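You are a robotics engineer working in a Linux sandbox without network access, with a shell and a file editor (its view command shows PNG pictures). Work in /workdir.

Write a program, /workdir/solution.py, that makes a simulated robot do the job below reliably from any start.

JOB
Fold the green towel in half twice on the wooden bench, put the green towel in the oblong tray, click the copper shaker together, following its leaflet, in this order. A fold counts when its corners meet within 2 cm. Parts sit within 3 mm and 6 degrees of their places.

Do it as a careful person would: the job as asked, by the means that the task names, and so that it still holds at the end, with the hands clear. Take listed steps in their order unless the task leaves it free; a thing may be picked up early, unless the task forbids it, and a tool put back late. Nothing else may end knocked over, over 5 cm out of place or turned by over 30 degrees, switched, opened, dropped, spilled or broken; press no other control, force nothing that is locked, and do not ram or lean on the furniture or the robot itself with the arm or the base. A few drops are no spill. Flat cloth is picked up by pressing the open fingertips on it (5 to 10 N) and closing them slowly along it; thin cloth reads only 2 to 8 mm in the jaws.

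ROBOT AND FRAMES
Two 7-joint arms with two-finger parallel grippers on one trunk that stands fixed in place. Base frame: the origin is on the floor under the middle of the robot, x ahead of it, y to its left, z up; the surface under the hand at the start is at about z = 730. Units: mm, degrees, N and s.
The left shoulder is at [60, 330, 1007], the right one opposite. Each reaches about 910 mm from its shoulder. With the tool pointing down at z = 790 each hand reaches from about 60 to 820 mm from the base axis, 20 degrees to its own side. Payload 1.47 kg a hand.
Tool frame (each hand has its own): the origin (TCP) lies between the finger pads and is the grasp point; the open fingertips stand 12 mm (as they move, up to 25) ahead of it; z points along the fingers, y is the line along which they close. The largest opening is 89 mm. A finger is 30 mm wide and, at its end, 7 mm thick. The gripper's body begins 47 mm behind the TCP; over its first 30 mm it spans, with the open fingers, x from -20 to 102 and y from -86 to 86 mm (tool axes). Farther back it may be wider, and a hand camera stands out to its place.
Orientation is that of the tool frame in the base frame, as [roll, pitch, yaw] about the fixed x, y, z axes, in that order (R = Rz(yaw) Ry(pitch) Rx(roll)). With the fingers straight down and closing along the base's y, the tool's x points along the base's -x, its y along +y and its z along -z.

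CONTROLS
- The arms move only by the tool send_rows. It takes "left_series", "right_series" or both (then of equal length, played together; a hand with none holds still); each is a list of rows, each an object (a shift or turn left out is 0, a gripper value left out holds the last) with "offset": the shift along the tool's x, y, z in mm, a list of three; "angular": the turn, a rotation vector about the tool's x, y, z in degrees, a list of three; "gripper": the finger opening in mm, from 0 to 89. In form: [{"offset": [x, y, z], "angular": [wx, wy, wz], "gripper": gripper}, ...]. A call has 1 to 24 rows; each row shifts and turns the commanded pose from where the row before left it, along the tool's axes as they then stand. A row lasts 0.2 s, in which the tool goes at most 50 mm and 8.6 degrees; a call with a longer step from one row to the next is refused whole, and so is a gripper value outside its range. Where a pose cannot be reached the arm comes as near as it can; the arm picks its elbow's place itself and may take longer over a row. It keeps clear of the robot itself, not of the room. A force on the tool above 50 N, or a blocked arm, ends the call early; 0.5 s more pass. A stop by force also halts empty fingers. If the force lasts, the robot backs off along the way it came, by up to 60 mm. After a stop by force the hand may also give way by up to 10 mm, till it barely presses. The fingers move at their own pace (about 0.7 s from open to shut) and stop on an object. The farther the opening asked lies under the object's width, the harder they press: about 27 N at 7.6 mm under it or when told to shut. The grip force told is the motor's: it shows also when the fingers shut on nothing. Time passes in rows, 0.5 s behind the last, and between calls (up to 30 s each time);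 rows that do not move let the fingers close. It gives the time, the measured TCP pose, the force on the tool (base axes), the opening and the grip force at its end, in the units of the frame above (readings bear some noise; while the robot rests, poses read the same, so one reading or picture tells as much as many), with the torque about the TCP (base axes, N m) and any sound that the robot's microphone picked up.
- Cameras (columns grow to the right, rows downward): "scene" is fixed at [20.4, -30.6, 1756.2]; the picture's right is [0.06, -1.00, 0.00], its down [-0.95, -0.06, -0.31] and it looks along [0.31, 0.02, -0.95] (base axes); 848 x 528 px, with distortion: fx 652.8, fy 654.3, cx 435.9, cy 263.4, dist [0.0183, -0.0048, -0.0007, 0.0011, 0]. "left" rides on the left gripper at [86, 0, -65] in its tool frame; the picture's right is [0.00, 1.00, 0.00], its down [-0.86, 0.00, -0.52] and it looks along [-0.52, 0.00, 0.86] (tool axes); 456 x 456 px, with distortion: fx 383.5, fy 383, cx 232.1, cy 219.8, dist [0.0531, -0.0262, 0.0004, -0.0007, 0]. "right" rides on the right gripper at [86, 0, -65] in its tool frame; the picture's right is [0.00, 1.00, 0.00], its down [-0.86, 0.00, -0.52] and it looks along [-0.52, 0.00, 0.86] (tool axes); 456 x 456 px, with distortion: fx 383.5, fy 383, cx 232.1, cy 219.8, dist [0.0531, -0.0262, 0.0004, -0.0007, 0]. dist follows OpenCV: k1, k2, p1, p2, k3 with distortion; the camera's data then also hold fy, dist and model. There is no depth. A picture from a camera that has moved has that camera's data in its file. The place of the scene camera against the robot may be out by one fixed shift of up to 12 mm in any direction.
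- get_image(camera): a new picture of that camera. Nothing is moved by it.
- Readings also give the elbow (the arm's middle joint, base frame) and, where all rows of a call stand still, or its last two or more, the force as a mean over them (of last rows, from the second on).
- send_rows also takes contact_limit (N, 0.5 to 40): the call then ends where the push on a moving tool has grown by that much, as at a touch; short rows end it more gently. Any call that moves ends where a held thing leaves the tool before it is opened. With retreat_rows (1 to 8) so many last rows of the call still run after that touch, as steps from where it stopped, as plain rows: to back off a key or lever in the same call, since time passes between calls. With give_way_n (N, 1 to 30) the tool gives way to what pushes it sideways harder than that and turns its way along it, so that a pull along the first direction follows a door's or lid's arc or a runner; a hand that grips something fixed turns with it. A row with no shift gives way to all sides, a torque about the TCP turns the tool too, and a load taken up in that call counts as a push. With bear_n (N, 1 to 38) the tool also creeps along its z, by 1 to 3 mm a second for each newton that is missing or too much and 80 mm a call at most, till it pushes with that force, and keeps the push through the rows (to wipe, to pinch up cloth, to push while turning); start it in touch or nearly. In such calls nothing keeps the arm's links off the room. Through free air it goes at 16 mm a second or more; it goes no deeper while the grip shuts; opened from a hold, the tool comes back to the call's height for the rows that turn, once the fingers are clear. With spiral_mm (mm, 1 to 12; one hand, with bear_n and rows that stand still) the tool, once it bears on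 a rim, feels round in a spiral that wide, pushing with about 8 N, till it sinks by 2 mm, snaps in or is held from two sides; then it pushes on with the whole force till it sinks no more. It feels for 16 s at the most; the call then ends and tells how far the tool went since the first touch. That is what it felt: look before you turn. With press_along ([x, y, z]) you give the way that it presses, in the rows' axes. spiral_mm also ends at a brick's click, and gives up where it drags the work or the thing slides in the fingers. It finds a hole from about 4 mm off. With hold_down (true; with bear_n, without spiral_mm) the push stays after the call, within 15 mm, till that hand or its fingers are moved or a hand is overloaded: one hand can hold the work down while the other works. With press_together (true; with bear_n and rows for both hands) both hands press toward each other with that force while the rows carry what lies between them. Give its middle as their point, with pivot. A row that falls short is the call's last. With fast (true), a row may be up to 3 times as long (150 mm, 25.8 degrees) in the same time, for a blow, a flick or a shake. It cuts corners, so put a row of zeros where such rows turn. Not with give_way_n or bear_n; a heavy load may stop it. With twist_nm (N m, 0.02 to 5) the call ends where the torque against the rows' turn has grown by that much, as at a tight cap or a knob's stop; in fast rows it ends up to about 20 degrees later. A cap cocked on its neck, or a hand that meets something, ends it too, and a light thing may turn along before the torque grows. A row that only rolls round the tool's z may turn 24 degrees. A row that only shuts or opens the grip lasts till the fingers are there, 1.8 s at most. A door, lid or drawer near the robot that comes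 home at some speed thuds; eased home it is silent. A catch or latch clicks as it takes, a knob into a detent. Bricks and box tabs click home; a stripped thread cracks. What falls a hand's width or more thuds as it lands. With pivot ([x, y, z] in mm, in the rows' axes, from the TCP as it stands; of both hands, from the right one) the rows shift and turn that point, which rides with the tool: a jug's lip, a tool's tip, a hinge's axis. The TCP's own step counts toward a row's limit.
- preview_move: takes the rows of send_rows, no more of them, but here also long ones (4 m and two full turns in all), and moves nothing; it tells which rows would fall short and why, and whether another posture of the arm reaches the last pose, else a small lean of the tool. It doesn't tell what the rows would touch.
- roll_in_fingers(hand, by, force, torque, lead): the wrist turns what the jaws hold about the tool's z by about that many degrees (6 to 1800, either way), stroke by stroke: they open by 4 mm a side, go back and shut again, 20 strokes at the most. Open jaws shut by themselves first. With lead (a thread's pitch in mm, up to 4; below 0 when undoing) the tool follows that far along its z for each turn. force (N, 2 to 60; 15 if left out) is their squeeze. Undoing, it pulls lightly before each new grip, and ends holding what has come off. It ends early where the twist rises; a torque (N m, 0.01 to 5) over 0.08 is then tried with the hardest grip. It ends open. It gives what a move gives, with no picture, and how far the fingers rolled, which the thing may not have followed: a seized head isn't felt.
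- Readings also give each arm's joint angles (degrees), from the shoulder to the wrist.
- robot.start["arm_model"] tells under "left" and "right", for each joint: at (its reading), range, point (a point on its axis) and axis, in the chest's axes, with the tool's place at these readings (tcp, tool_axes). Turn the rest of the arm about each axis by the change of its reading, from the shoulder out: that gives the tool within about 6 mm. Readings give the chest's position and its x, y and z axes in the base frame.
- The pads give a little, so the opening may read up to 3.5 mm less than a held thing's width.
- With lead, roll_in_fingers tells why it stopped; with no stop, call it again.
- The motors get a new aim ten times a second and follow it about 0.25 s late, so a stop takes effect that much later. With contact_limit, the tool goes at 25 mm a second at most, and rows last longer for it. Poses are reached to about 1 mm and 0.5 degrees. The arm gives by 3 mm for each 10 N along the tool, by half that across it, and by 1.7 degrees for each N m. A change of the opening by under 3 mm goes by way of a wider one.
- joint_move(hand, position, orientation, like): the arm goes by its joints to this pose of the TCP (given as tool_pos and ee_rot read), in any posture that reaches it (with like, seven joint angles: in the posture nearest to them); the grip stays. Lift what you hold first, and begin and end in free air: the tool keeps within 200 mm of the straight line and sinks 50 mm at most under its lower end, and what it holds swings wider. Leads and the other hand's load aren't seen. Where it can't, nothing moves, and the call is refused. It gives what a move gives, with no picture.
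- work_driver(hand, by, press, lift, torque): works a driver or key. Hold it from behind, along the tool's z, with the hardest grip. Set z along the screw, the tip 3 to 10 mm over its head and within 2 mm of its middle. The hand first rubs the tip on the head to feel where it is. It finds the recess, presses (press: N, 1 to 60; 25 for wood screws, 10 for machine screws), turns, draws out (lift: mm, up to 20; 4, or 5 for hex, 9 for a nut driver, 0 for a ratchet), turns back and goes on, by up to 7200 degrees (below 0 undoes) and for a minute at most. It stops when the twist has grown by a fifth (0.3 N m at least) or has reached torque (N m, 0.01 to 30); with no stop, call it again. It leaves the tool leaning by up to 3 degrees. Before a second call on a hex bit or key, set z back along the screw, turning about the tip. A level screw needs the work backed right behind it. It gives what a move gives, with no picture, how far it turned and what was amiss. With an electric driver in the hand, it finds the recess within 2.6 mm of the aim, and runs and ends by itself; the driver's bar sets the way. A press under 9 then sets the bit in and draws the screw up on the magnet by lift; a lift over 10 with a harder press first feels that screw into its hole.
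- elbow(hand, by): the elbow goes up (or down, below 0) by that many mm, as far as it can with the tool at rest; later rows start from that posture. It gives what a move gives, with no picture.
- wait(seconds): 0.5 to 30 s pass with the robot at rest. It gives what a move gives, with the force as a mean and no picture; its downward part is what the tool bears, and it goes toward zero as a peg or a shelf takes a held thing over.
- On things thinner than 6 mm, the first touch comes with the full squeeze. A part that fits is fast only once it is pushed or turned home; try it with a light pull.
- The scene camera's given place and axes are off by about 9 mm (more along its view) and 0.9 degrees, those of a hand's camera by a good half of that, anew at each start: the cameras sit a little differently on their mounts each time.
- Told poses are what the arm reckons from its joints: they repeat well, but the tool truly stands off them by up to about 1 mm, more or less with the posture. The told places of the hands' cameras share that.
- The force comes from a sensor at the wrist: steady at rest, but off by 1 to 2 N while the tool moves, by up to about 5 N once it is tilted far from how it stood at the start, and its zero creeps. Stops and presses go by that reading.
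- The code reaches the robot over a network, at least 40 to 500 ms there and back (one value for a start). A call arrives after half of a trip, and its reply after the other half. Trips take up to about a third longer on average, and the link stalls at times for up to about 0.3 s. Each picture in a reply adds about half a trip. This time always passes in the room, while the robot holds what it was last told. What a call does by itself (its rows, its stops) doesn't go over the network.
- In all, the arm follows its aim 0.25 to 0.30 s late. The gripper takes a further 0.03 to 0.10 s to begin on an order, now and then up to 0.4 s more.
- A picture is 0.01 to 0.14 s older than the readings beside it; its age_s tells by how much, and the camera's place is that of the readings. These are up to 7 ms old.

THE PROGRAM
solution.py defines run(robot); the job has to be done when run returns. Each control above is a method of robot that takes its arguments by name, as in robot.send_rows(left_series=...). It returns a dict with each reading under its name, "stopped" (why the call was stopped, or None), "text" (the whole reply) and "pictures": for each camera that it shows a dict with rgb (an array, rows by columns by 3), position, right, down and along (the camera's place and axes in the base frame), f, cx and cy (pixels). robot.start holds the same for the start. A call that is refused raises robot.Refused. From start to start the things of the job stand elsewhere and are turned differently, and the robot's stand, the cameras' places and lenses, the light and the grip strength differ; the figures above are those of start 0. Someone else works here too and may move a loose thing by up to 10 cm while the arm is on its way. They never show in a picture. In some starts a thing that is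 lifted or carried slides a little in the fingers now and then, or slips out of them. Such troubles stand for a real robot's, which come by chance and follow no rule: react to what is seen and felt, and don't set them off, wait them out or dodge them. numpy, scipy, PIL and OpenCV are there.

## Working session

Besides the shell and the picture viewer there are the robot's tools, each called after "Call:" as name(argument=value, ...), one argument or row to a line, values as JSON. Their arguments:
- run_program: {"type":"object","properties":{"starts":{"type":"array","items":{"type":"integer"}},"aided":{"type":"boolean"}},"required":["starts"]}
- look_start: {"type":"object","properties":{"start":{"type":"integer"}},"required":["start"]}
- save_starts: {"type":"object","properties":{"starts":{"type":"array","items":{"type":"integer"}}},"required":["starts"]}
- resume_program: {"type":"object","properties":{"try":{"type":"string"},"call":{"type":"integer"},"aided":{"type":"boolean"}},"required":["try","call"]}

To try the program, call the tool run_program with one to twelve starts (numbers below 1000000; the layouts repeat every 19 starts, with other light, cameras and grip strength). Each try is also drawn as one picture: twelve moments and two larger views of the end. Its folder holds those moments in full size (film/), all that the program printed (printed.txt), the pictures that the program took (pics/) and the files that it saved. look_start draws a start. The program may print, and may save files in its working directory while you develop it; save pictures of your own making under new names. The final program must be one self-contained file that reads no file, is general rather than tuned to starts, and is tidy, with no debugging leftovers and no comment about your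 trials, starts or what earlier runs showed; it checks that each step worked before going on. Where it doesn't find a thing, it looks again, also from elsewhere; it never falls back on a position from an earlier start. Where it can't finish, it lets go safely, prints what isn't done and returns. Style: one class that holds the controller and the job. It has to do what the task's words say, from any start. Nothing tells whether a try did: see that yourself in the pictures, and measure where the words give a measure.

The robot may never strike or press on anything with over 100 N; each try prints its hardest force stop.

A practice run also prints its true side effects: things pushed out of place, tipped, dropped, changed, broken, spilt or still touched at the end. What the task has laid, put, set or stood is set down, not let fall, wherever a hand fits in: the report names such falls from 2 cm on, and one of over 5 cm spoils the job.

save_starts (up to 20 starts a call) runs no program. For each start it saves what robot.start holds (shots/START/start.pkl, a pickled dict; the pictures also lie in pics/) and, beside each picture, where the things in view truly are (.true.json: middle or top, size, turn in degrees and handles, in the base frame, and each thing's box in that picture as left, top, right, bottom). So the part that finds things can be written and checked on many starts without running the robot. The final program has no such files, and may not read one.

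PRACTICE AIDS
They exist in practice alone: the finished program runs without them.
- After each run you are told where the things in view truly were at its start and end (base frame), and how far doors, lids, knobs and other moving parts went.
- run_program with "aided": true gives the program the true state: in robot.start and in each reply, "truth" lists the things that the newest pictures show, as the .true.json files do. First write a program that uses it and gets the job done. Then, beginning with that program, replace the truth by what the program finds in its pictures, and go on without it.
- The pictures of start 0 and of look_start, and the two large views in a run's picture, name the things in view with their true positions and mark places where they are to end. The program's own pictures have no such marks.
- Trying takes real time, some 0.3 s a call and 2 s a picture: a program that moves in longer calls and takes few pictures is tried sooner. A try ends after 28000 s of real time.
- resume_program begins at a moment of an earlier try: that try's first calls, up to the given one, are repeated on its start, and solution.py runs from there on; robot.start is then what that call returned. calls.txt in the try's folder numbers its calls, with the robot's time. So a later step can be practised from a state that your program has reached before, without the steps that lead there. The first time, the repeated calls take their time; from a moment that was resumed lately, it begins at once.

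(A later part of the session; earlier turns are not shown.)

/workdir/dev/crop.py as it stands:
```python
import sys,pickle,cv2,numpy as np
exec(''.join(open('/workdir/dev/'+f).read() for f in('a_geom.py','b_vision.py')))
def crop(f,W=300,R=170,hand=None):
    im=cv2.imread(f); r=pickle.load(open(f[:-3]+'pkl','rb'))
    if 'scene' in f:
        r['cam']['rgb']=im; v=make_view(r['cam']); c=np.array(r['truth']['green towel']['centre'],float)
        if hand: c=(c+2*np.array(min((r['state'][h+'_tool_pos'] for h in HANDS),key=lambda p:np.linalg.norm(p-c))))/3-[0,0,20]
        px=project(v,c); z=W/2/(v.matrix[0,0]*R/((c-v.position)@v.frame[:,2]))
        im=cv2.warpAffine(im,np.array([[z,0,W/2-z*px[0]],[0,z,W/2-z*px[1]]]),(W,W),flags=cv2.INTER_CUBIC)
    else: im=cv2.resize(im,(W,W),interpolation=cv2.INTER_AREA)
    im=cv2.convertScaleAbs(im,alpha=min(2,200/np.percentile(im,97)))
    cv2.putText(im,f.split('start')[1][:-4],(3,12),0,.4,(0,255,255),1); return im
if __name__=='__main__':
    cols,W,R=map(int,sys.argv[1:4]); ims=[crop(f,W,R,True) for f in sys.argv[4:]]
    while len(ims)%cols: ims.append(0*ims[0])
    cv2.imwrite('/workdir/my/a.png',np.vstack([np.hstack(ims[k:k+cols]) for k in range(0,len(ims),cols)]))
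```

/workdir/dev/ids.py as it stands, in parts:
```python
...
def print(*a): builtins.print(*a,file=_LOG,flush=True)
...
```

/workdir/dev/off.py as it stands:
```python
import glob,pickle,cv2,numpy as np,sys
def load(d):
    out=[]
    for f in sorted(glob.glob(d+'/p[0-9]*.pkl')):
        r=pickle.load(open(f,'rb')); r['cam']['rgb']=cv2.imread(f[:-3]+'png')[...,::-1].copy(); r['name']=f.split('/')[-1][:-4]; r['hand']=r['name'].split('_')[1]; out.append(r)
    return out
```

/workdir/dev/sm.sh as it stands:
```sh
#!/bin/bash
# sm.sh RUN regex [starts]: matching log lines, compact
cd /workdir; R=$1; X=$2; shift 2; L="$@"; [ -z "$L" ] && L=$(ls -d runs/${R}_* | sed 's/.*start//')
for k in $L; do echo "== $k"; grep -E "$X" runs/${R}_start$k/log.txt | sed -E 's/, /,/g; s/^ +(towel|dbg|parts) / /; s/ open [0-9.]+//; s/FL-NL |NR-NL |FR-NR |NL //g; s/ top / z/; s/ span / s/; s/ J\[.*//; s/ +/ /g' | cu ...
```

Call:
run_program(
  starts=[1,8,9,10,11,12,17,18],
  aided=true,
)

```text
start 1: the program ran to its end; ended at 349 s after 170 calls; force stops 0; side effects: none; picture: runs/029_start1/film.png
truly, at the start (base frame, mm): green towel middle [537.0, 39.0, 731.0], its own corners [[690.0, 255.0, 731.0], [390.0, 253.0, 731.0], [390.0, -170.0, 731.0], [690.0, -166.0, 732.0]], 100% lying open; wooden bench top [649.0, -251.0, 730.0], turned 90.0 degrees; tray top [541.0, 354.0, 734.0], turned -89.0 degrees; shaker boot middle [499.0, -354.0, 739.0], turned -81.0 degrees; shaker tin middle [654.0, -279.0, 774.0], turned 81.0 degrees; strainer middle [495.0, -266.0, 737.0], turned -4.0 degrees; shaker dome middle [405.0, -267.0, 751.0], turned -80.0 degrees; shaker cap middle [381.0, -362.0, 739.0], turned -176.0 degrees; blue box inner wall middle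 [528.0, -451.0, 731.0], turned to 0.0 degrees (shut 90.0, open 0.0); blue box wall top middle [528.0, -478.0, 731.0], turned to -0.0 degrees (shut 90.0, open 0.0); blue box front wall middle [528.0, -505.0, 731.0], turned to -0.0 degrees (shut 90.0, open 0.0); blue box right front ear middle [413.0, -504.0, 731.0], turned to -0.0 degrees (shut 90.0, open 0.0); brandy middle [712.0, -429.0, 739.0], turned -90.0 degrees; blue box left front ear middle [644.0, -504.0, 731.0], turned to -0.0 degrees (shut 90.0, open 0.0); oblong tray middle [541.0, 354.0, 740.0], turned -89.0 degrees; curacao middle [712.0, -534.0, 739.0], turned -90.0 degrees
truly, at the end (base frame, mm): green towel middle [546.0, 349.0, 741.0], its own corners [[439.0, 294.0, 736.0], [444.0, 296.0, 735.0], [449.0, 281.0, 740.0], [438.0, 281.0, 735.0]], 24% lying open; tray top [541.0, 354.0, 734.0], turned -89.0 degrees; shaker boot middle [499.0, -354.0, 739.0], turned -81.0 degrees; shaker tin middle [654.0, -279.0, 774.0], turned 81.0 degrees; strainer middle [495.0, -266.0, 737.0], turned -4.0 degrees; shaker dome middle [405.0, -267.0, 751.0], turned -80.0 degrees; shaker cap middle [381.0, -362.0, 739.0], turned -176.0 degrees; blue box right front ear middle [413.0, -504.0, 731.0], turned to -0.0 degrees (shut 90.0, open 0.0); blue box right side middle [413.0, -616.0, 731.0], turned to 0.0 degrees (shut 90.0, open 0.0); ring handle middle [505.0, 580.0, 760.0], turned 90.0 degrees; blue box inner wall middle [528.0, -451.0, 731.0], turned to 0.0 degrees (shut 90.0, open 0.0); oblong tray middle [541.0, 354.0, 740.0], turned -89.0 degrees; cover ring middle [505.0, 655.0, 736.0], turned 90.0 degrees; green shot cup middle [590.0, 580.0, 758.0], turned 90.0 degrees
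truly, parts that move: blue box inner wall turns from 90 (shut) to 0 (open) degrees: 0 at the start, 0 to 0 on the way, 0 at the end; blue box wall top turns from 90 (shut) to 0 (open) degrees: -0 at the start, -0 to -0 on the way, -0 at the end; blue box front wall turns from 90 (shut) to 0 (open) degrees: -0 at the start, -0 to -0 on the way, -0 at the end; blue box right front ear turns from 90 (shut) to 0 (open) degrees: -0 at the start, -0 to -0 on the way, -0 at the end; blue box left front ear turns from 90 (shut) to 0 (open) degrees: -0 at the start, -0 to -0 on the way, -0 at the end; blue box right side turns from 90 (shut) to 0 (open) degrees: 0 at the start, 0 to 0 on the way, 0 at the end; blue box left side turns from 90 (shut) to 0 (open) degrees: 0 at the start, 0 to 0 on the way, 0 at the end

start 8: the program ran to its end; ended at 256 s after 129 calls; force stops 0; side effects: none; picture: runs/029_start8/film.png
truly, at the start (base frame, mm): green towel middle [605.0, -71.0, 731.0], its own corners [[763.0, 144.0, 731.0], [462.0, 147.0, 731.0], [454.0, -276.0, 731.0], [754.0, -279.0, 732.0]], 100% lying open; wooden bench top [699.0, -351.0, 730.0], turned 90.0 degrees; shaker boot middle [582.0, -407.0, 739.0], turned -4.0 degrees; shaker tin middle [494.0, -433.0, 774.0], turned 82.0 degrees; strainer middle [498.0, -350.0, 737.0], turned -172.0 degrees; shaker dome middle [674.0, -408.0, 751.0], turned 83.0 degrees; shaker cap middle [574.0, -480.0, 739.0], turned -71.0 degrees; blue box right front ear middle [463.0, -604.0, 731.0], turned to -0.0 degrees (shut 90.0, open 0.0); blue box inner wall middle [578.0, -551.0, 731.0], turned to 0.0 degrees (shut 90.0, open 0.0); blue box wall top middle [578.0, -578.0, 731.0], turned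 to -0.0 degrees (shut 90.0, open 0.0); blue box front wall middle [578.0, -605.0, 731.0], turned to -0.0 degrees (shut 90.0, open 0.0); blue box right side middle [463.0, -716.0, 731.0], turned to 0.0 degrees (shut 90.0, open 0.0); oblong tray middle [581.0, 280.0, 740.0], turned -90.0 degrees; blue box middle [578.0, -716.0, 731.0], turned -180.0 degrees; blue box left front ear middle [694.0, -604.0, 731.0], turned to -0.0 degrees (shut 90.0, open 0.0); brandy middle [762.0, -529.0, 739.0], turned -90.0 degrees
truly, at the end (base frame, mm): green towel middle [583.0, 277.0, 740.0], its own corners [[481.0, 205.0, 735.0], [489.0, 218.0, 735.0], [482.0, 230.0, 747.0], [475.0, 200.0, 736.0]], 26% lying open; wooden bench top [699.0, -351.0, 730.0], turned 90.0 degrees; tray top [581.0, 280.0, 734.0], turned -90.0 degrees; shaker boot middle [582.0, -407.0, 739.0], turned -4.0 degrees; shaker tin middle [494.0, -433.0, 774.0], turned 82.0 degrees; strainer middle [498.0, -350.0, 737.0], turned -172.0 degrees; shaker dome middle [674.0, -408.0, 751.0], turned 83.0 degrees; shaker cap middle [574.0, -480.0, 739.0], turned -71.0 degrees; blue box right front ear middle [463.0, -604.0, 731.0], turned to -0.0 degrees (shut 90.0, open 0.0); ring handle middle [555.0, 480.0, 760.0], turned 90.0 degrees; cover ring middle [555.0, 555.0, 736.0], turned 90.0 degrees; blue box inner wall middle [578.0, -551.0, 731.0], turned to 0.0 degrees (shut 90.0, open 0.0); foot collar middle [555.0, 630.0, 745.0], turned 90.0 degrees; blue box right side middle [463.0, -716.0, 731.0], turned to 0.0 degrees (shut 90.0, open 0.0); blue box wall top middle [578.0, -578.0, 731.0], turned to -0.0 degrees (shut 90.0, open 0.0); blue box front wall middle [578.0, -605.0, 731.0], turned to -0.0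 degrees (shut 90.0, open 0.0)
truly, parts that move: blue box right front ear turns from 90 (shut) to 0 (open) degrees: -0 at the start, -0 to -0 on the way, -0 at the end; blue box inner wall turns from 90 (shut) to 0 (open) degrees: 0 at the start, 0 to 0 on the way, 0 at the end; blue box wall top turns from 90 (shut) to 0 (open) degrees: -0 at the start, -0 to -0 on the way, -0 at the end; blue box front wall turns from 90 (shut) to 0 (open) degrees: -0 at the start, -0 to -0 on the way, -0 at the end; blue box right side turns from 90 (shut) to 0 (open) degrees: 0 at the start, 0 to 0 on the way, 0 at the end; blue box left front ear turns from 90 (shut) to 0 (open) degrees: -0 at the start, -0 to -0 on the way, -0 at the end

start 9: the program ran to its end; ended at 246 s after 127 calls; force stops 0; side effects: none; picture: runs/029_start9/film.png
truly, at the start (base frame, mm): green towel middle [534.0, 84.0, 731.0], its own corners [[697.0, 295.0, 731.0], [397.0, 305.0, 731.0], [378.0, -117.0, 731.0], [678.0, -127.0, 732.0]], 100% lying open; wooden bench top [649.0, -201.0, 730.0], turned 90.0 degrees; tray top [559.0, 409.0, 734.0], turned -90.0 degrees; shaker boot middle [574.0, -214.0, 739.0], turned 88.0 degrees; shaker tin middle [545.0, -310.0, 774.0], turned -145.0 degrees; strainer middle [430.0, -239.0, 737.0], turned 93.0 degrees; shaker dome middle [692.0, -240.0, 751.0], turned 143.0 degrees; shaker cap middle [414.0, -318.0, 739.0], turned 138.0 degrees; blue box inner wall middle [528.0, -401.0, 731.0], turned to 0.0 degrees (shut 90.0, open 0.0); blue box wall top middle [528.0, -428.0, 731.0], turned to -0.0 degrees (shut 90.0, open 0.0); blue box right front ear middle [413.0, -454.0, 731.0], turned to -0.0 degrees (shut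 90.0, open 0.0); blue box front wall middle [528.0, -455.0, 731.0], turned to -0.0 degrees (shut 90.0, open 0.0); blue box left front ear middle [644.0, -454.0, 731.0], turned to -0.0 degrees (shut 90.0, open 0.0); brandy middle [712.0, -379.0, 739.0], turned -90.0 degrees; blue box right side middle [413.0, -566.0, 731.0], turned to 0.0 degrees (shut 90.0, open 0.0); blue box middle [528.0, -566.0, 731.0], turned -180.0 degrees
truly, at the end (base frame, mm): green towel middle [561.0, 395.0, 741.0], its own corners [[452.0, 330.0, 736.0], [459.0, 335.0, 735.0], [454.0, 361.0, 741.0], [448.0, 338.0, 737.0]], 25% lying open; wooden bench top [649.0, -201.0, 730.0], turned 90.0 degrees; tray top [561.0, 416.0, 734.0], turned -92.0 degrees; shaker boot middle [574.0, -214.0, 739.0], turned 88.0 degrees; shaker tin middle [545.0, -310.0, 774.0], turned -145.0 degrees; strainer middle [430.0, -239.0, 737.0], turned 93.0 degrees; shaker dome middle [692.0, -240.0, 751.0], turned 143.0 degrees; shaker cap middle [414.0, -318.0, 739.0], turned 138.0 degrees; blue box right front ear middle [413.0, -454.0, 731.0], turned to -0.0 degrees (shut 90.0, open 0.0); blue box right side middle [413.0, -566.0, 731.0], turned to 0.0 degrees (shut 90.0, open 0.0); blue box front wall middle [528.0, -455.0, 731.0], turned to -0.0 degrees (shut 90.0, open 0.0); blue box wall top middle [528.0, -428.0, 731.0], turned to -0.0 degrees (shut 90.0, open 0.0); ring handle middle [505.0, 630.0, 760.0], turned 90.0 degrees; blue box right back ear middle [413.0, -676.0, 731.0], turned to 0.0 degrees (shut 90.0, open 0.0); blue box inner wall middle [528.0, -401.0, 731.0], turned to 0.0 degrees (shut 90.0, open 0.0); blue box middle [528.0, -566.0, 731.0], turned -180.0 degrees
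truly, parts that move: blue box inner wall turns from 90 (shut) to 0 (open) degrees: 0 at the start, 0 to 0 on the way, 0 at the end; blue box wall top turns from 90 (shut) to 0 (open) degrees: -0 at the start, -0 to -0 on the way, -0 at the end; blue box right front ear turns from 90 (shut) to 0 (open) degrees: -0 at the start, -0 to -0 on the way, -0 at the end; blue box front wall turns from 90 (shut) to 0 (open) degrees: -0 at the start, -0 to -0 on the way, -0 at the end; blue box left front ear turns from 90 (shut) to 0 (open) degrees: -0 at the start, -0 to -0 on the way, -0 at the end; blue box right side turns from 90 (shut) to 0 (open) degrees: 0 at the start, 0 to 0 on the way, 0 at the end; blue box right back ear turns from 90 (shut) to 0 (open) degrees: 0 at the start, 0 to 0 on the way, 0 at the end; blue box back wall turns from 90 (shut) to 0 (open) degrees: -0 at the start, -0 to -0 on the way, -0 at the end

start 10: the program ran to its end; ended at 180 s after 79 calls; force stops 0; side effects: none; picture: runs/029_start10/film.png
truly, at the start (base frame, mm): green towel middle [451.0, 96.0, 731.0], its own corners [[603.0, 313.0, 731.0], [307.0, 310.0, 734.0], [302.0, -111.0, 731.0], [602.0, -110.0, 732.0]], 100% lying open; wooden bench top [549.0, -201.0, 730.0], turned 90.0 degrees; tray top [432.0, 408.0, 734.0], turned -91.0 degrees; shaker boot middle [479.0, -192.0, 739.0], turned -111.0 degrees; shaker tin middle [436.0, -315.0, 774.0], turned -77.0 degrees; strainer middle [346.0, -190.0, 737.0], turned 67.0 degrees; shaker dome middle [568.0, -259.0, 751.0], turned -180.0 degrees; shaker cap middle [281.0, -282.0, 739.0], turned -101.0 degrees; blue box inner wall middle [428.0, -401.0, 731.0], turned to 0.0 degrees (shut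 90.0, open 0.0); blue box wall top middle [428.0, -428.0, 731.0], turned to -0.0 degrees (shut 90.0, open 0.0); blue box front wall middle [428.0, -455.0, 731.0], turned to -0.0 degrees (shut 90.0, open 0.0); blue box right front ear middle [313.0, -454.0, 731.0], turned to -0.0 degrees (shut 90.0, open 0.0); shaker leaflet middle [752.0, -120.0, 863.0], turned -90.0 degrees; brandy middle [612.0, -380.0, 739.0], turned -90.0 degrees; blue box left front ear middle [544.0, -454.0, 731.0], turned to -0.0 degrees (shut 90.0, open 0.0); oblong tray middle [432.0, 408.0, 740.0], turned -91.0 degrees
truly, at the end (base frame, mm): green towel middle [382.0, 102.0, 735.0], its own corners [[313.0, 290.0, 732.0], [348.0, 299.0, 731.0], [280.0, -78.0, 731.0], [302.0, -32.0, 761.0]], 48% lying open; wooden bench top [549.0, -201.0, 730.0], turned 90.0 degrees; tray top [353.0, 406.0, 735.0], turned -113.0 degrees; shaker boot middle [479.0, -192.0, 739.0], turned -111.0 degrees; shaker tin middle [436.0, -315.0, 774.0], turned -77.0 degrees; strainer middle [346.0, -190.0, 737.0], turned 67.0 degrees; shaker dome middle [568.0, -259.0, 751.0], turned -180.0 degrees; shaker cap middle [281.0, -282.0, 739.0], turned -101.0 degrees; blue box right front ear middle [313.0, -454.0, 731.0], turned to -0.0 degrees (shut 90.0, open 0.0); oblong tray middle [353.0, 407.0, 741.0], turned -113.0 degrees; blue box right side middle [313.0, -566.0, 731.0], turned to 0.0 degrees (shut 90.0, open 0.0); blue box front wall middle [428.0, -455.0, 731.0], turned to -0.0 degrees (shut 90.0, open 0.0); blue box wall top middle [428.0, -428.0, 731.0], turned to -0.0 degrees (shut 90.0, open 0.0); blue box inner wall middle [428.0, -401.0, 731.0], turned to 0.0 degrees (shut 90.0, open 0.0); ring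 handle middle [405.0, 630.0, 760.0], turned 90.0 degrees; blue box middle [428.0, -566.0, 731.0], turned -180.0 degrees
truly, parts that move: blue box inner wall turns from 90 (shut) to 0 (open) degrees: 0 at the start, 0 to 0 on the way, 0 at the end; blue box wall top turns from 90 (shut) to 0 (open) degrees: -0 at the start, -0 to -0 on the way, -0 at the end; blue box front wall turns from 90 (shut) to 0 (open) degrees: -0 at the start, -0 to -0 on the way, -0 at the end; blue box right front ear turns from 90 (shut) to 0 (open) degrees: -0 at the start, -0 to -0 on the way, -0 at the end; blue box left front ear turns from 90 (shut) to 0 (open) degrees: -0 at the start, -0 to -0 on the way, -0 at the end; blue box right side turns from 90 (shut) to 0 (open) degrees: 0 at the start, 0 to 0 on the way, 0 at the end; blue box right back ear turns from 90 (shut) to 0 (open) degrees: 0 at the start, 0 to 0 on the way, 0 at the end; blue box back wall turns from 90 (shut) to 0 (open) degrees: -0 at the start, -0 to -0 on the way, -0 at the end

start 11: the program ran to its end; ended at 242 s after 118 calls; force stops 0; side effects: none; picture: runs/029_start11/film.png
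truly, at the start (base frame, mm): green towel middle [455.0, 79.0, 731.0], its own corners [[613.0, 294.0, 731.0], [312.0, 297.0, 731.0], [304.0, -126.0, 731.0], [604.0, -129.0, 732.0]], 100% lying open; wooden bench top [549.0, -201.0, 730.0], turned 90.0 degrees; tray top [468.0, 415.0, 734.0], turned -89.0 degrees; shaker boot middle [399.0, -235.0, 739.0], turned 20.0 degrees; shaker tin middle [576.0, -190.0, 774.0], turned -179.0 degrees; strainer middle [301.0, -185.0, 737.0], turned -153.0 degrees; shaker dome middle [519.0, -306.0, 751.0], turned 52.0 degrees; shaker cap middle [339.0, -308.0, 739.0], turned 168.0 degrees; shaker leaflet middle [750.0, -113.0, 863.0], turned -90.0 degrees; blue box inner wall middle [428.0, -401.0, 731.0], turned to 0.0 degrees (shut 90.0, open 0.0); blue box wall top middle [428.0, -428.0, 731.0], turned to -0.0 degrees (shut 90.0, open 0.0); blue box front wall middle [428.0, -455.0, 731.0], turned to -0.0 degrees (shut 90.0, open 0.0); blue box right front ear middle [313.0, -454.0, 731.0], turned to -0.0 degrees (shut 90.0, open 0.0); brandy middle [612.0, -380.0, 739.0], turned -90.0 degrees; blue box left front ear middle [544.0, -454.0, 731.0], turned to -0.0 degrees (shut 90.0, open 0.0); oblong tray middle [468.0, 415.0, 740.0], turned -89.0 degrees
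truly, at the end (base frame, mm): green towel middle [473.0, 413.0, 741.0], its own corners [[375.0, 330.0, 735.0], [380.0, 345.0, 735.0], [377.0, 358.0, 746.0], [377.0, 326.0, 736.0]], 26% lying open; wooden bench top [549.0, -201.0, 730.0], turned 90.0 degrees; tray top [468.0, 415.0, 734.0], turned -89.0 degrees; shaker boot middle [399.0, -235.0, 739.0], turned 20.0 degrees; shaker tin middle [576.0, -190.0, 774.0], turned -179.0 degrees; strainer middle [301.0, -185.0, 737.0], turned -153.0 degrees; shaker dome middle [519.0, -306.0, 751.0], turned 52.0 degrees; shaker cap middle [339.0, -308.0, 739.0], turned 168.0 degrees; blue box right front ear middle [313.0, -454.0, 731.0], turned to -0.0 degrees (shut 90.0, open 0.0); blue box right side middle [313.0, -566.0, 731.0], turned to 0.0 degrees (shut 90.0, open 0.0); blue box front wall middle [428.0, -455.0, 731.0], turned to -0.0 degrees (shut 90.0, open 0.0); blue box wall top middle [428.0, -428.0, 731.0], turned to -0.0 degrees (shut 90.0, open 0.0); blue box inner wall middle [428.0, -401.0, 731.0], turned to 0.0 degrees (shut 90.0, open 0.0); ring handle middle [405.0, 630.0, 760.0], turned 90.0 degrees; blue box middle [428.0, -566.0, 731.0], turned -180.0 degrees; oblong tray middle [468.0, 415.0, 740.0], turned -89.0 degrees
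truly, parts that move: blue box inner wall turns from 90 (shut) to 0 (open) degrees: 0 at the start, 0 to 0 on the way, 0 at the end; blue box wall top turns from 90 (shut) to 0 (open) degrees: -0 at the start, -0 to -0 on the way, -0 at the end; blue box front wall turns from 90 (shut) to 0 (open) degrees: -0 at the start, -0 to -0 on the way, -0 at the end; blue box right front ear turns from 90 (shut) to 0 (open) degrees: -0 at the start, -0 to -0 on the way, -0 at the end; blue box left front ear turns from 90 (shut) to 0 (open) degrees: -0 at the start, -0 to -0 on the way, -0 at the end; blue box right side turns from 90 (shut) to 0 (open) degrees: 0 at the start, 0 to 0 on the way, 0 at the end; blue box right back ear turns from 90 (shut) to 0 (open) degrees: 0 at the start, 0 to 0 on the way, 0 at the end; blue box back wall turns from 90 (shut) to 0 (open) degrees: -0 at the start, -0 to -0 on the way, -0 at the end

start 12: the program ran to its end; ended at 299 s after 128 calls; force stops 0; side effects: none; picture: runs/029_start12/film.png
truly, at the start (base frame, mm): green towel middle [628.0, -33.0, 731.0], its own corners [[782.0, 183.0, 731.0], [483.0, 182.0, 731.0], [481.0, -240.0, 731.0], [780.0, -237.0, 737.0]], 100% lying open; wooden bench top [699.0, -301.0, 730.0], turned 90.0 degrees; shaker boot middle [593.0, -330.0, 739.0], turned -48.0 degrees; shaker tin middle [471.0, -272.0, 774.0], turned -22.0 degrees; strainer middle [492.0, -374.0, 737.0], turned 16.0 degrees; shaker dome middle [708.0, -354.0, 751.0], turned 151.0 degrees; shaker cap middle [629.0, -421.0, 739.0], turned -102.0 degrees; blue box right front ear middle [463.0, -554.0, 731.0], turned to -0.0 degrees (shut 90.0, open 0.0); blue box inner wall middle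 [578.0, -501.0, 731.0], turned to 0.0 degrees (shut 90.0, open 0.0); blue box wall top middle [578.0, -528.0, 731.0], turned to -0.0 degrees (shut 90.0, open 0.0); blue box front wall middle [578.0, -555.0, 731.0], turned to -0.0 degrees (shut 90.0, open 0.0); oblong tray middle [627.0, 312.0, 740.0], turned -92.0 degrees
truly, at the end (base frame, mm): green towel middle [629.0, 312.0, 739.0], its own corners [[525.0, 251.0, 736.0], [528.0, 249.0, 735.0], [525.0, 254.0, 743.0], [519.0, 250.0, 739.0]], 26% lying open; wooden bench top [699.0, -301.0, 730.0], turned 90.0 degrees; tray top [627.0, 312.0, 734.0], turned -92.0 degrees; shaker boot middle [593.0, -330.0, 739.0], turned -48.0 degrees; shaker tin middle [471.0, -272.0, 774.0], turned -22.0 degrees; strainer middle [492.0, -374.0, 737.0], turned 16.0 degrees; shaker dome middle [708.0, -354.0, 751.0], turned 151.0 degrees; shaker cap middle [629.0, -421.0, 739.0], turned -102.0 degrees; blue box right front ear middle [463.0, -554.0, 731.0], turned to -0.0 degrees (shut 90.0, open 0.0); ring handle middle [555.0, 530.0, 760.0], turned 90.0 degrees; blue box right side middle [463.0, -666.0, 731.0], turned to 0.0 degrees (shut 90.0, open 0.0); blue box inner wall middle [578.0, -501.0, 731.0], turned to 0.0 degrees (shut 90.0, open 0.0); cover ring middle [555.0, 605.0, 736.0], turned 90.0 degrees; blue box wall top middle [578.0, -528.0, 731.0], turned to -0.0 degrees (shut 90.0, open 0.0); blue box front wall middle [578.0, -555.0, 731.0], turned to -0.0 degrees (shut 90.0, open 0.0)
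truly, parts that move: blue box right front ear turns from 90 (shut) to 0 (open) degrees: -0 at the start, -0 to -0 on the way, -0 at the end; blue box inner wall turns from 90 (shut) to 0 (open) degrees: 0 at the start, 0 to 0 on the way, 0 at the end; blue box wall top turns from 90 (shut) to 0 (open) degrees: -0 at the start, -0 to -0 on the way, -0 at the end; blue box front wall turns from 90 (shut) to 0 (open) degrees: -0 at the start, -0 to -0 on the way, -0 at the end; blue box right side turns from 90 (shut) to 0 (open) degrees: 0 at the start, 0 to 0 on the way, 0 at the end; blue box left front ear turns from 90 (shut) to 0 (open) degrees: -0 at the start, -0 to -0 on the way, -0 at the end

start 17: the program ran to its end; ended at 317 s after 162 calls; force stops 0; side effects: none; picture: runs/029_start17/film.png
truly, at the start (base frame, mm): green towel middle [568.0, -44.0, 731.0], its own corners [[721.0, 174.0, 731.0], [421.0, 170.0, 731.0], [422.0, -253.0, 731.0], [722.0, -248.0, 732.0]], 100% lying open; wooden bench top [699.0, -301.0, 730.0], turned 90.0 degrees; tray top [625.0, 328.0, 734.0], turned -89.0 degrees; shaker boot middle [447.0, -424.0, 739.0], turned -21.0 degrees; shaker tin middle [736.0, -310.0, 774.0], turned 73.0 degrees; strainer middle [454.0, -289.0, 737.0], turned -71.0 degrees; shaker dome middle [568.0, -296.0, 751.0], turned -158.0 degrees; shaker cap middle [533.0, -380.0, 739.0], turned 162.0 degrees; blue box right front ear middle [462.0, -554.0, 731.0], turned to -0.0 degrees (shut 90.0, open 0.0); blue box inner wall middle [578.0, -501.0, 731.0], turned to 0.0 degrees (shut 90.0, open 0.0); blue box wall top middle [578.0, -528.0, 731.0], turned to -0.0 degrees (shut 90.0, open 0.0); blue box front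 wall middle [578.0, -556.0, 731.0], turned to -0.0 degrees (shut 90.0, open 0.0); oblong tray middle [625.0, 328.0, 740.0], turned -89.0 degrees; blue box right side middle [462.0, -666.0, 731.0], turned to 0.0 degrees (shut 90.0, open 0.0); blue box left front ear middle [694.0, -554.0, 731.0], turned to -0.0 degrees (shut 90.0, open 0.0); blue box middle [578.0, -666.0, 731.0], turned 180.0 degrees
truly, at the end (base frame, mm): green towel middle [632.0, 332.0, 741.0], its own corners [[540.0, 268.0, 735.0], [535.0, 290.0, 735.0], [634.0, 267.0, 738.0], [535.0, 251.0, 735.0]], 25% lying open; wooden bench top [699.0, -301.0, 730.0], turned 90.0 degrees; tray top [625.0, 328.0, 734.0], turned -89.0 degrees; shaker boot middle [447.0, -424.0, 739.0], turned -21.0 degrees; shaker tin middle [736.0, -310.0, 774.0], turned 73.0 degrees; strainer middle [466.0, -201.0, 737.0], turned 78.0 degrees; shaker dome middle [572.0, -297.0, 751.0], turned -159.0 degrees; shaker cap middle [533.0, -380.0, 739.0], turned 162.0 degrees; blue box right front ear middle [462.0, -554.0, 731.0], turned to -0.0 degrees (shut 90.0, open 0.0); ring handle middle [555.0, 530.0, 760.0], turned 90.0 degrees; blue box right side middle [462.0, -666.0, 731.0], turned to 0.0 degrees (shut 90.0, open 0.0); blue box inner wall middle [578.0, -501.0, 731.0], turned to 0.0 degrees (shut 90.0, open 0.0); blue box wall top middle [578.0, -528.0, 731.0], turned to -0.0 degrees (shut 90.0, open 0.0); cover ring middle [555.0, 605.0, 736.0], turned 90.0 degrees; blue box front wall middle [578.0, -556.0, 731.0], turned to -0.0 degrees (shut 90.0, open 0.0)
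truly, parts that move: blue box right front ear turns from 90 (shut) to 0 (open) degrees: -0 at the start, -0 to -0 on the way, -0 at the end; blue box inner wall turns from 90 (shut) to 0 (open) degrees: 0 at the start, 0 to 0 on the way, 0 at the end; blue box wall top turns from 90 (shut) to 0 (open) degrees: -0 at the start, -0 to -0 on the way, -0 at the end; blue box front wall turns from 90 (shut) to 0 (open) degrees: -0 at the start, -0 to -0 on the way, -0 at the end; blue box right side turns from 90 (shut) to 0 (open) degrees: 0 at the start, 0 to 0 on the way, 0 at the end; blue box left front ear turns from 90 (shut) to 0 (open) degrees: -0 at the start, -0 to -0 on the way, -0 at the end

start 18: the program ran to its end; ended at 240 s after 103 calls; force stops 0; side effects: none; picture: runs/029_start18/film.png
truly, at the start (base frame, mm): green towel middle [543.0, 72.0, 731.0], its own corners [[708.0, 281.0, 731.0], [409.0, 295.0, 731.0], [385.0, -127.0, 731.0], [684.0, -141.0, 732.0]], 100% lying open; wooden bench top [649.0, -201.0, 730.0], turned 90.0 degrees; tray top [513.0, 420.0, 734.0], turned -86.0 degrees; shaker boot middle [648.0, -273.0, 739.0], turned 91.0 degrees; shaker tin middle [570.0, -189.0, 774.0], turned 19.0 degrees; strainer middle [557.0, -331.0, 737.0], turned 17.0 degrees; shaker dome middle [436.0, -205.0, 751.0], turned 147.0 degrees; shaker cap middle [453.0, -335.0, 739.0], turned -124.0 degrees; blue box inner wall middle [528.0, -401.0, 731.0], turned to 0.0 degrees (shut 90.0, open 0.0); blue box wall top middle [528.0, -428.0, 731.0], turned to -0.0 degrees (shut 90.0, open 0.0); blue box right front ear middle [413.0, -454.0, 731.0], turned to -0.0 degrees (shut 90.0, open 0.0); blue box front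 wall middle [528.0, -455.0, 731.0], turned to -0.0 degrees (shut 90.0, open 0.0); blue box left front ear middle [644.0, -454.0, 731.0], turned to -0.0 degrees (shut 90.0, open 0.0); brandy middle [712.0, -379.0, 739.0], turned -90.0 degrees; blue box right side middle [413.0, -566.0, 731.0], turned to 0.0 degrees (shut 90.0, open 0.0); blue box middle [528.0, -566.0, 731.0], turned -180.0 degrees
truly, at the end (base frame, mm): green towel middle [515.0, 429.0, 741.0], its own corners [[412.0, 370.0, 737.0], [420.0, 366.0, 735.0], [417.0, 357.0, 740.0], [410.0, 357.0, 735.0]], 25% lying open; wooden bench top [649.0, -201.0, 730.0], turned 90.0 degrees; tray top [513.0, 422.0, 734.0], turned -87.0 degrees; shaker boot middle [648.0, -273.0, 739.0], turned 91.0 degrees; shaker tin middle [570.0, -189.0, 774.0], turned 19.0 degrees; strainer middle [557.0, -331.0, 737.0], turned 17.0 degrees; shaker dome middle [436.0, -205.0, 751.0], turned 147.0 degrees; shaker cap middle [453.0, -335.0, 739.0], turned -124.0 degrees; blue box right front ear middle [413.0, -454.0, 731.0], turned to -0.0 degrees (shut 90.0, open 0.0); blue box right side middle [413.0, -566.0, 731.0], turned to 0.0 degrees (shut 90.0, open 0.0); oblong tray middle [513.0, 422.0, 740.0], turned -87.0 degrees; blue box front wall middle [528.0, -455.0, 731.0], turned to -0.0 degrees (shut 90.0, open 0.0); blue box wall top middle [528.0, -428.0, 731.0], turned to -0.0 degrees (shut 90.0, open 0.0); ring handle middle [505.0, 630.0, 760.0], turned 90.0 degrees; blue box right back ear middle [413.0, -676.0, 731.0], turned to 0.0 degrees (shut 90.0, open 0.0); blue box inner wall middle [528.0, -401.0, 731.0], turned to 0.0 degrees (shut 90.0, open 0.0)
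truly, parts that move: blue box inner wall turns from 90 (shut) to 0 (open) degrees: 0 at the start, 0 to 0 on the way, 0 at the end; blue box wall top turns from 90 (shut) to 0 (open) degrees: -0 at the start, -0 to -0 on the way, -0 at the end; blue box right front ear turns from 90 (shut) to 0 (open) degrees: -0 at the start, -0 to -0 on the way, -0 at the end; blue box front wall turns from 90 (shut) to 0 (open) degrees: -0 at the start, -0 to -0 on the way, -0 at the end; blue box left front ear turns from 90 (shut) to 0 (open) degrees: -0 at the start, -0 to -0 on the way, -0 at the end; blue box right side turns from 90 (shut) to 0 (open) degrees: 0 at the start, 0 to 0 on the way, 0 at the end; blue box right back ear turns from 90 (shut) to 0 (open) degrees: 0 at the start, 0 to 0 on the way, 0 at the end; blue box back wall turns from 90 (shut) to 0 (open) degrees: -0 at the start, -0 to -0 on the way, -0 at the end
```

```bash
cd /workdir/dev; cat > ws.sh <<'E'
#!/bin/bash
# ws.sh RUN: jaw widths at pinches/lifts, rest and inside measures
for d in /workdir/runs/$1_*; do echo -n "${d##*start}: "; grep -oE "towel (pinched|lifted) w[^N]*|dbg (rest|inside) [-0-9.]+|FAIL.*|ALL OK" $d/log.txt | sed 's/towel //; s/inched w//; s/ifted w//; s/dbg //' | tr '\n' ' ' | tr -s ' '; echo; done
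E
chmod +x ws.sh; ./ws.sh 029; W=75 ./sm.sh 029 'towel (FOLD|TRAY)'
```

```text
1: p[2.9, 2.9] p[10.9] p[4.0] rest 14.32 p[5.1] rest 69.31 p[3.5] l3.5 inside 291.83 p[7.7] l5.1 inside -12.71 ALL OK 
10: p[4.3, 1.9] p[4.3, 8.1] p[2.5, 8.1] FAIL the corners of the first fold do not meet 
11: p[3.8, 4.5] p[9.9] p[6.7] rest 44.05 p[11.2] l10.2 inside -12.83 ALL OK 
12: p[2.8, 3.2] p[6.4] rest 40.16 p[7.6] l7.1 inside -16.97 ALL OK 
17: p[4.2, 2.7] p[9.5] p[11.8] p[5.7] rest 18.38 p[4.2] rest 72.5 p[6.1] l5.3 inside -13.75 ALL OK 
18: p[4.4, 4.0] p[6.5] rest 39.36 p[7.2] l6.1 inside -5.31 ALL OK 
8: p[2.7, 2.4] p[8.3] rest 55.76 p[4.1] l4.1 inside -16.0 ALL OK 
9: p[4.3, 3.6] p[6.9] rest 46.49 p[10.8] l10.8 inside 3.25 p[6.9] l3.2 inside 1.12 ALL OK 
== 1
 FOLD1 [372,253,731] [-10,-1,7] [-2,-421,0] [-6,6,6] z746 s421 421
 FOLD2 [374,228,731] [-11,0,1] [-22,-12,9] [-4,13,-10] z748 s27 26
 TRAY [443,20,731] [-2,-12,1] [5,-28,6] [-12,0,-6] z753 s29 29
 TRAY [444,296,735] [-5,-2,1] [5,-15,5] [-11,0,-5] z774 s17 16
== 10
 FOLD1 [348,299,731] [-35,-9,1] [-68,-377,0] [22,46,30] z761 s383 383
== 11
 FOLD1 [295,294,731] [-26,0,5] [3,-419,0] [-26,11,6] z747 s420 420
 FOLD2 [293,286,731] [-26,1,0] [-9,-3,12] [-28,2,-11] z757 s37 37
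 TRAY [380,345,735] [-5,-15,0] [-3,13,11] [0,-32,-10] z775 s34 32
== 12
 FOLD1 [427,182,731] [-9,-1,4] [0,-421,0] [-6,8,6] z746 s421 421
 FOLD2 [481,185,731] [-9,-1,0] [-6,-1,9] [-5,5,-4] z750 s13 12
 TRAY [528,249,735] [-3,2,1] [-3,5,8] [-6,-4,-4] z761 s10 9
== 17
 FOLD1 [416,165,731] [-20,1,5] [-9,-418,0] [-13,7,15] z747 s419 419
 FOLD2 [425,136,731] [-26,-9,2] [-15,-101,3] [16,60,21] z755 s102 102
 TRAY [535,290,735] [5,-22,0] [99,-23,3] [-99,-16,-3] z773 s102 102
== 18
 FOLD1 [396,293,731] [-8,1,7] [-17,-421,0] [-4,7,7] z746 s422 422
 FOLD2 [399,294,731] [-9,1,1] [-17,1,7] [-2,4,-6] z750 s20 20
 TRAY [420,366,735] [-8,4,2] [-3,-9,5] [-7,0,-5] z777 s14 14
== 8
 FOLD1 [417,141,731] [-23,1,6] [6,-419,0] [-28,9,7] z747 s421 421
 FOLD2 [440,143,731] [-24,3,0] [-2,6,11] [-29,2,-9] z757 s32 32
 TRAY [489,218,735] [-8,-13,0] [-7,12,12] [-7,-30,-11] z776 s33 31
== 9
 FOLD1 [386,304,731] [-11,0,6] [-14,-421,0] [-7,6,6] z746 s421 421
 FOLD2 [388,295,731] [-11,0,1] [-12,-2,10] [-5,6,-6] z750 s18 17
 TRAY [458,335,735] [-6,-2,1] [-6,29,7] [-4,-24,-5] z771 s32 31
 TRAY [459,335,735] [-7,-5,1] [-5,26,6] [-6,-23,-4] z781 s31 31
```

```bash
cd /workdir/dev
grep -E "^#[0-9]+ \[(touch|pinch|lay|spread|slide)|!!|tray err|towel" ../runs/029_start10/log.txt | head -32 | sed -E 's/, /,/g; s/ J\[[^|]*//g; s/<[a-z_]+//; s/ t=[0-9.]+//; s/FL-NL |NR-NL |FR-NR |NL //g; s/ open.*//; s/\.[0-9]([],])/\1/g' | cut -c1-150; python3 - <<'E'
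from off import load
print([(r['name'][1:4],r['truth']['tray']['top'][:2]) for r in load('../runs/029_start10') if 'tray' in r['truth']][-9:])
print([(r['name'][1:4],r['tag'][-12:],r['truth']['strainer']['centre'][:2]) for r in load('../runs/029_start17')][14:26])
E
python3 crop.py 5 280 170 $(for k in 10 17; do grep -E "PIC.*survey" ../runs/029_start$k/log.txt | awk -v k=$k '{print "../runs/029_start" k "/" $3 ".png"}' | ( [ $k = 10 ] && cat || sed -n 3,8p ); done)
```

```text
#4 PIC p001_scene find_towel
  tray err [ 0. -1.] -1 [432,408]
#26 [view_from_above] joint_move r [391,87,1121] [0,0,-28] F[-0,0,0] w88.7 g0.0
#27 PIC p012_right view_from_above
#30 [touch]  l [592,254,762] [-91,0,0] F[-0,-0,0] w44.0 g0.1| r [586,-55,762] [89,0,0] F[-0,0,0] w44.0 g0.0
#31 [touch] B l [594,254,755] [-91,0,0] F[-1,0,7] w45.0 g1.5| r [587,-55,756] [89,0,0] F[-0,-0,6] w44.3 g1.1
#32 [pinch] B l [573,254,756] [-91,0,0] F[-0,-0,7] w1.9 g24.2| r [566,-54,757] [89,0,0] F[1,0,6] w4.3 g4.2
  towel pinched w[4,1] [326,309,735] [259,-8,23] [-23,-411,-4] [286,11,9] top 758
#33 [lay]  l [571,254,757] [-91,0,0] F[0,-0,0] w1.9 g23.7| r [564,-54,757] [89,0,1] F[0,0,2] w2.5 g24.0
  towel down [326,309,735] [258,-9,23] [-23,-411,-4] [283,11,5] top 758
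#34 [lay]  l [595,254,822] [-91,0,0] F[-0,-0,0] w44.0 g0.1| r [588,-55,821] [89,0,0] F[-0,-0,0] w44.0 g0.1
  towel
#35 [touch]  l [529,257,763] [-91,0,-3] F[0,-0,0] w4.0 g0.2| r [522,-53,763] [89,0,-3] F[-0,0,0] w4.3 g0.0
#36 [touch] B l [530,257,756] [-91,0,-3] F[-1,-0,5] w4.0 g0.1| r [523,-53,757] [89,0,-3] F[-0,-0,5] w4.0 g0.0
#37 [spread] B l [568,256,746] [-91,0,-3] F[-1,0,5] w81.2 g2.0| r [561,-53,750] [89,0,-3] F[-1,-0,6] w80.9 g2.4
#42 [view_from_above] joint_move r [392,98,1122] [0,0,-28] F[-0,0,0] w88.7 g0.0
#43 PIC p013_right view_from_above
#46 [touch]  l [607,261,762] [-97,0,0] F[0,-0,0] w43.7 g0.2| r [576,-51,762] [83,0,0] F[0,-0,0] w44.0 g0.1
#47 [touch] B l [608,260,756] [-97,0,0] F[-1,-1,6] w44.3 g1.9| r [577,-50,756] [83,0,0] F[-0,-1,7] w45.0 g1.2
#48 [pinch] B l [588,262,758] [-97,0,-1] F[1,-1,6] w8.1 g13.3| r [557,-47,757] [83,0,0] F[1,0,7] w4.3 g2.8
  towel pinched w[4,8] [366,303,741] [239,-4,6] [-68,-377,-10] [282,-4,7] top 757
#49 [lay]  l [585,263,758] [-97,0,1] F[0,-0,3] w8.1 g13.4| r [554,-48,757] [83,0,0] F[0,0,0] w2.5 g23.6
  towel down [366,303,741] [236,-5,11] [-69,-377,-10] [280,-4,3] top 757
#50 [lay]  l [609,259,821] [-97,0,0] F[-0,-0,-0] w44.0 g0.1| r [579,-49,821] [83,0,0] F[-0,-0,0] w44.3 g0.1
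  towel
#51 [touch]  l [543,267,763] [-97,0,-3] F[-0,-0,0] w4.0 g0.0| r [512,-43,763] [83,0,-3] F[0,-0,0] w4.7 g0.0
#52 [touch] B l [545,267,756] [-97,0,-3] F[-1,0,5] w4.0 g0.1| r [514,-42,757] [83,0,-3] F[-0,0,5] w4.7 g0.0
#53 [spread] B l [582,262,747] [-97,0,-3] F[0,-1,3] w80.9 g0.7| r [550,-47,749] [83,0,-2] F[-1,-0,5] w81.2 g1.7
#58 [view_from_above] joint_move r [405,107,1122] [0,0,-28] F[-0,-0,0] w88.7 g0.1
#59 PIC p014_right view_from_above
#62 [touch]  l [615,247,763] [-99,0,0] F[-0,-1,0] w44.0 g0.1| r [575,-31,762] [81,0,0] F[-0,-0,0] w44.3 g0.0
#63 [touch] B l [616,247,756] [-99,0,0] F[-1,-1,7] w44.3 g0.9| r [575,-31,756] [81,0,0] F[0,-0,6] w45.0 g0.8
[('009', [432.0, 408.0]), ('010', [432.0, 408.0]), ('011', [432.0, 408.0]), ('012', [432.0, 408.0]), ('013', [440.0, 402.0]), ('014', [448.0, 399.0]), ('015', [353.0, 407.0]), ('016', [353.0, 407.0]), ('017', [353.0, 406.0])]
[('015', 'survey_towel', [454.0, -289.0]), ('016', 'survey_towel', [454.0, -289.0]), ('017', 'survey_towel', [454.0, -289.0]), ('018', 'survey_towel', [454.0, -289.0]), ('019', 'survey_towel', [454.0, -290.0]), ('020', 'cond_fold<do', [479.0, -189.0]), ('021', 'survey_towel', [456.0, -221.0]), ('022', 'cond_fold<do', [458.0, -220.0]), ('023', '<second_fold', [466.0, -201.0]), ('024', 'survey_towel', [466.0, -201.0]), ('025', 've<find_tray', [466.0, -201.0]), ('026', 'survey_towel', [466.0, -201.0])]
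```

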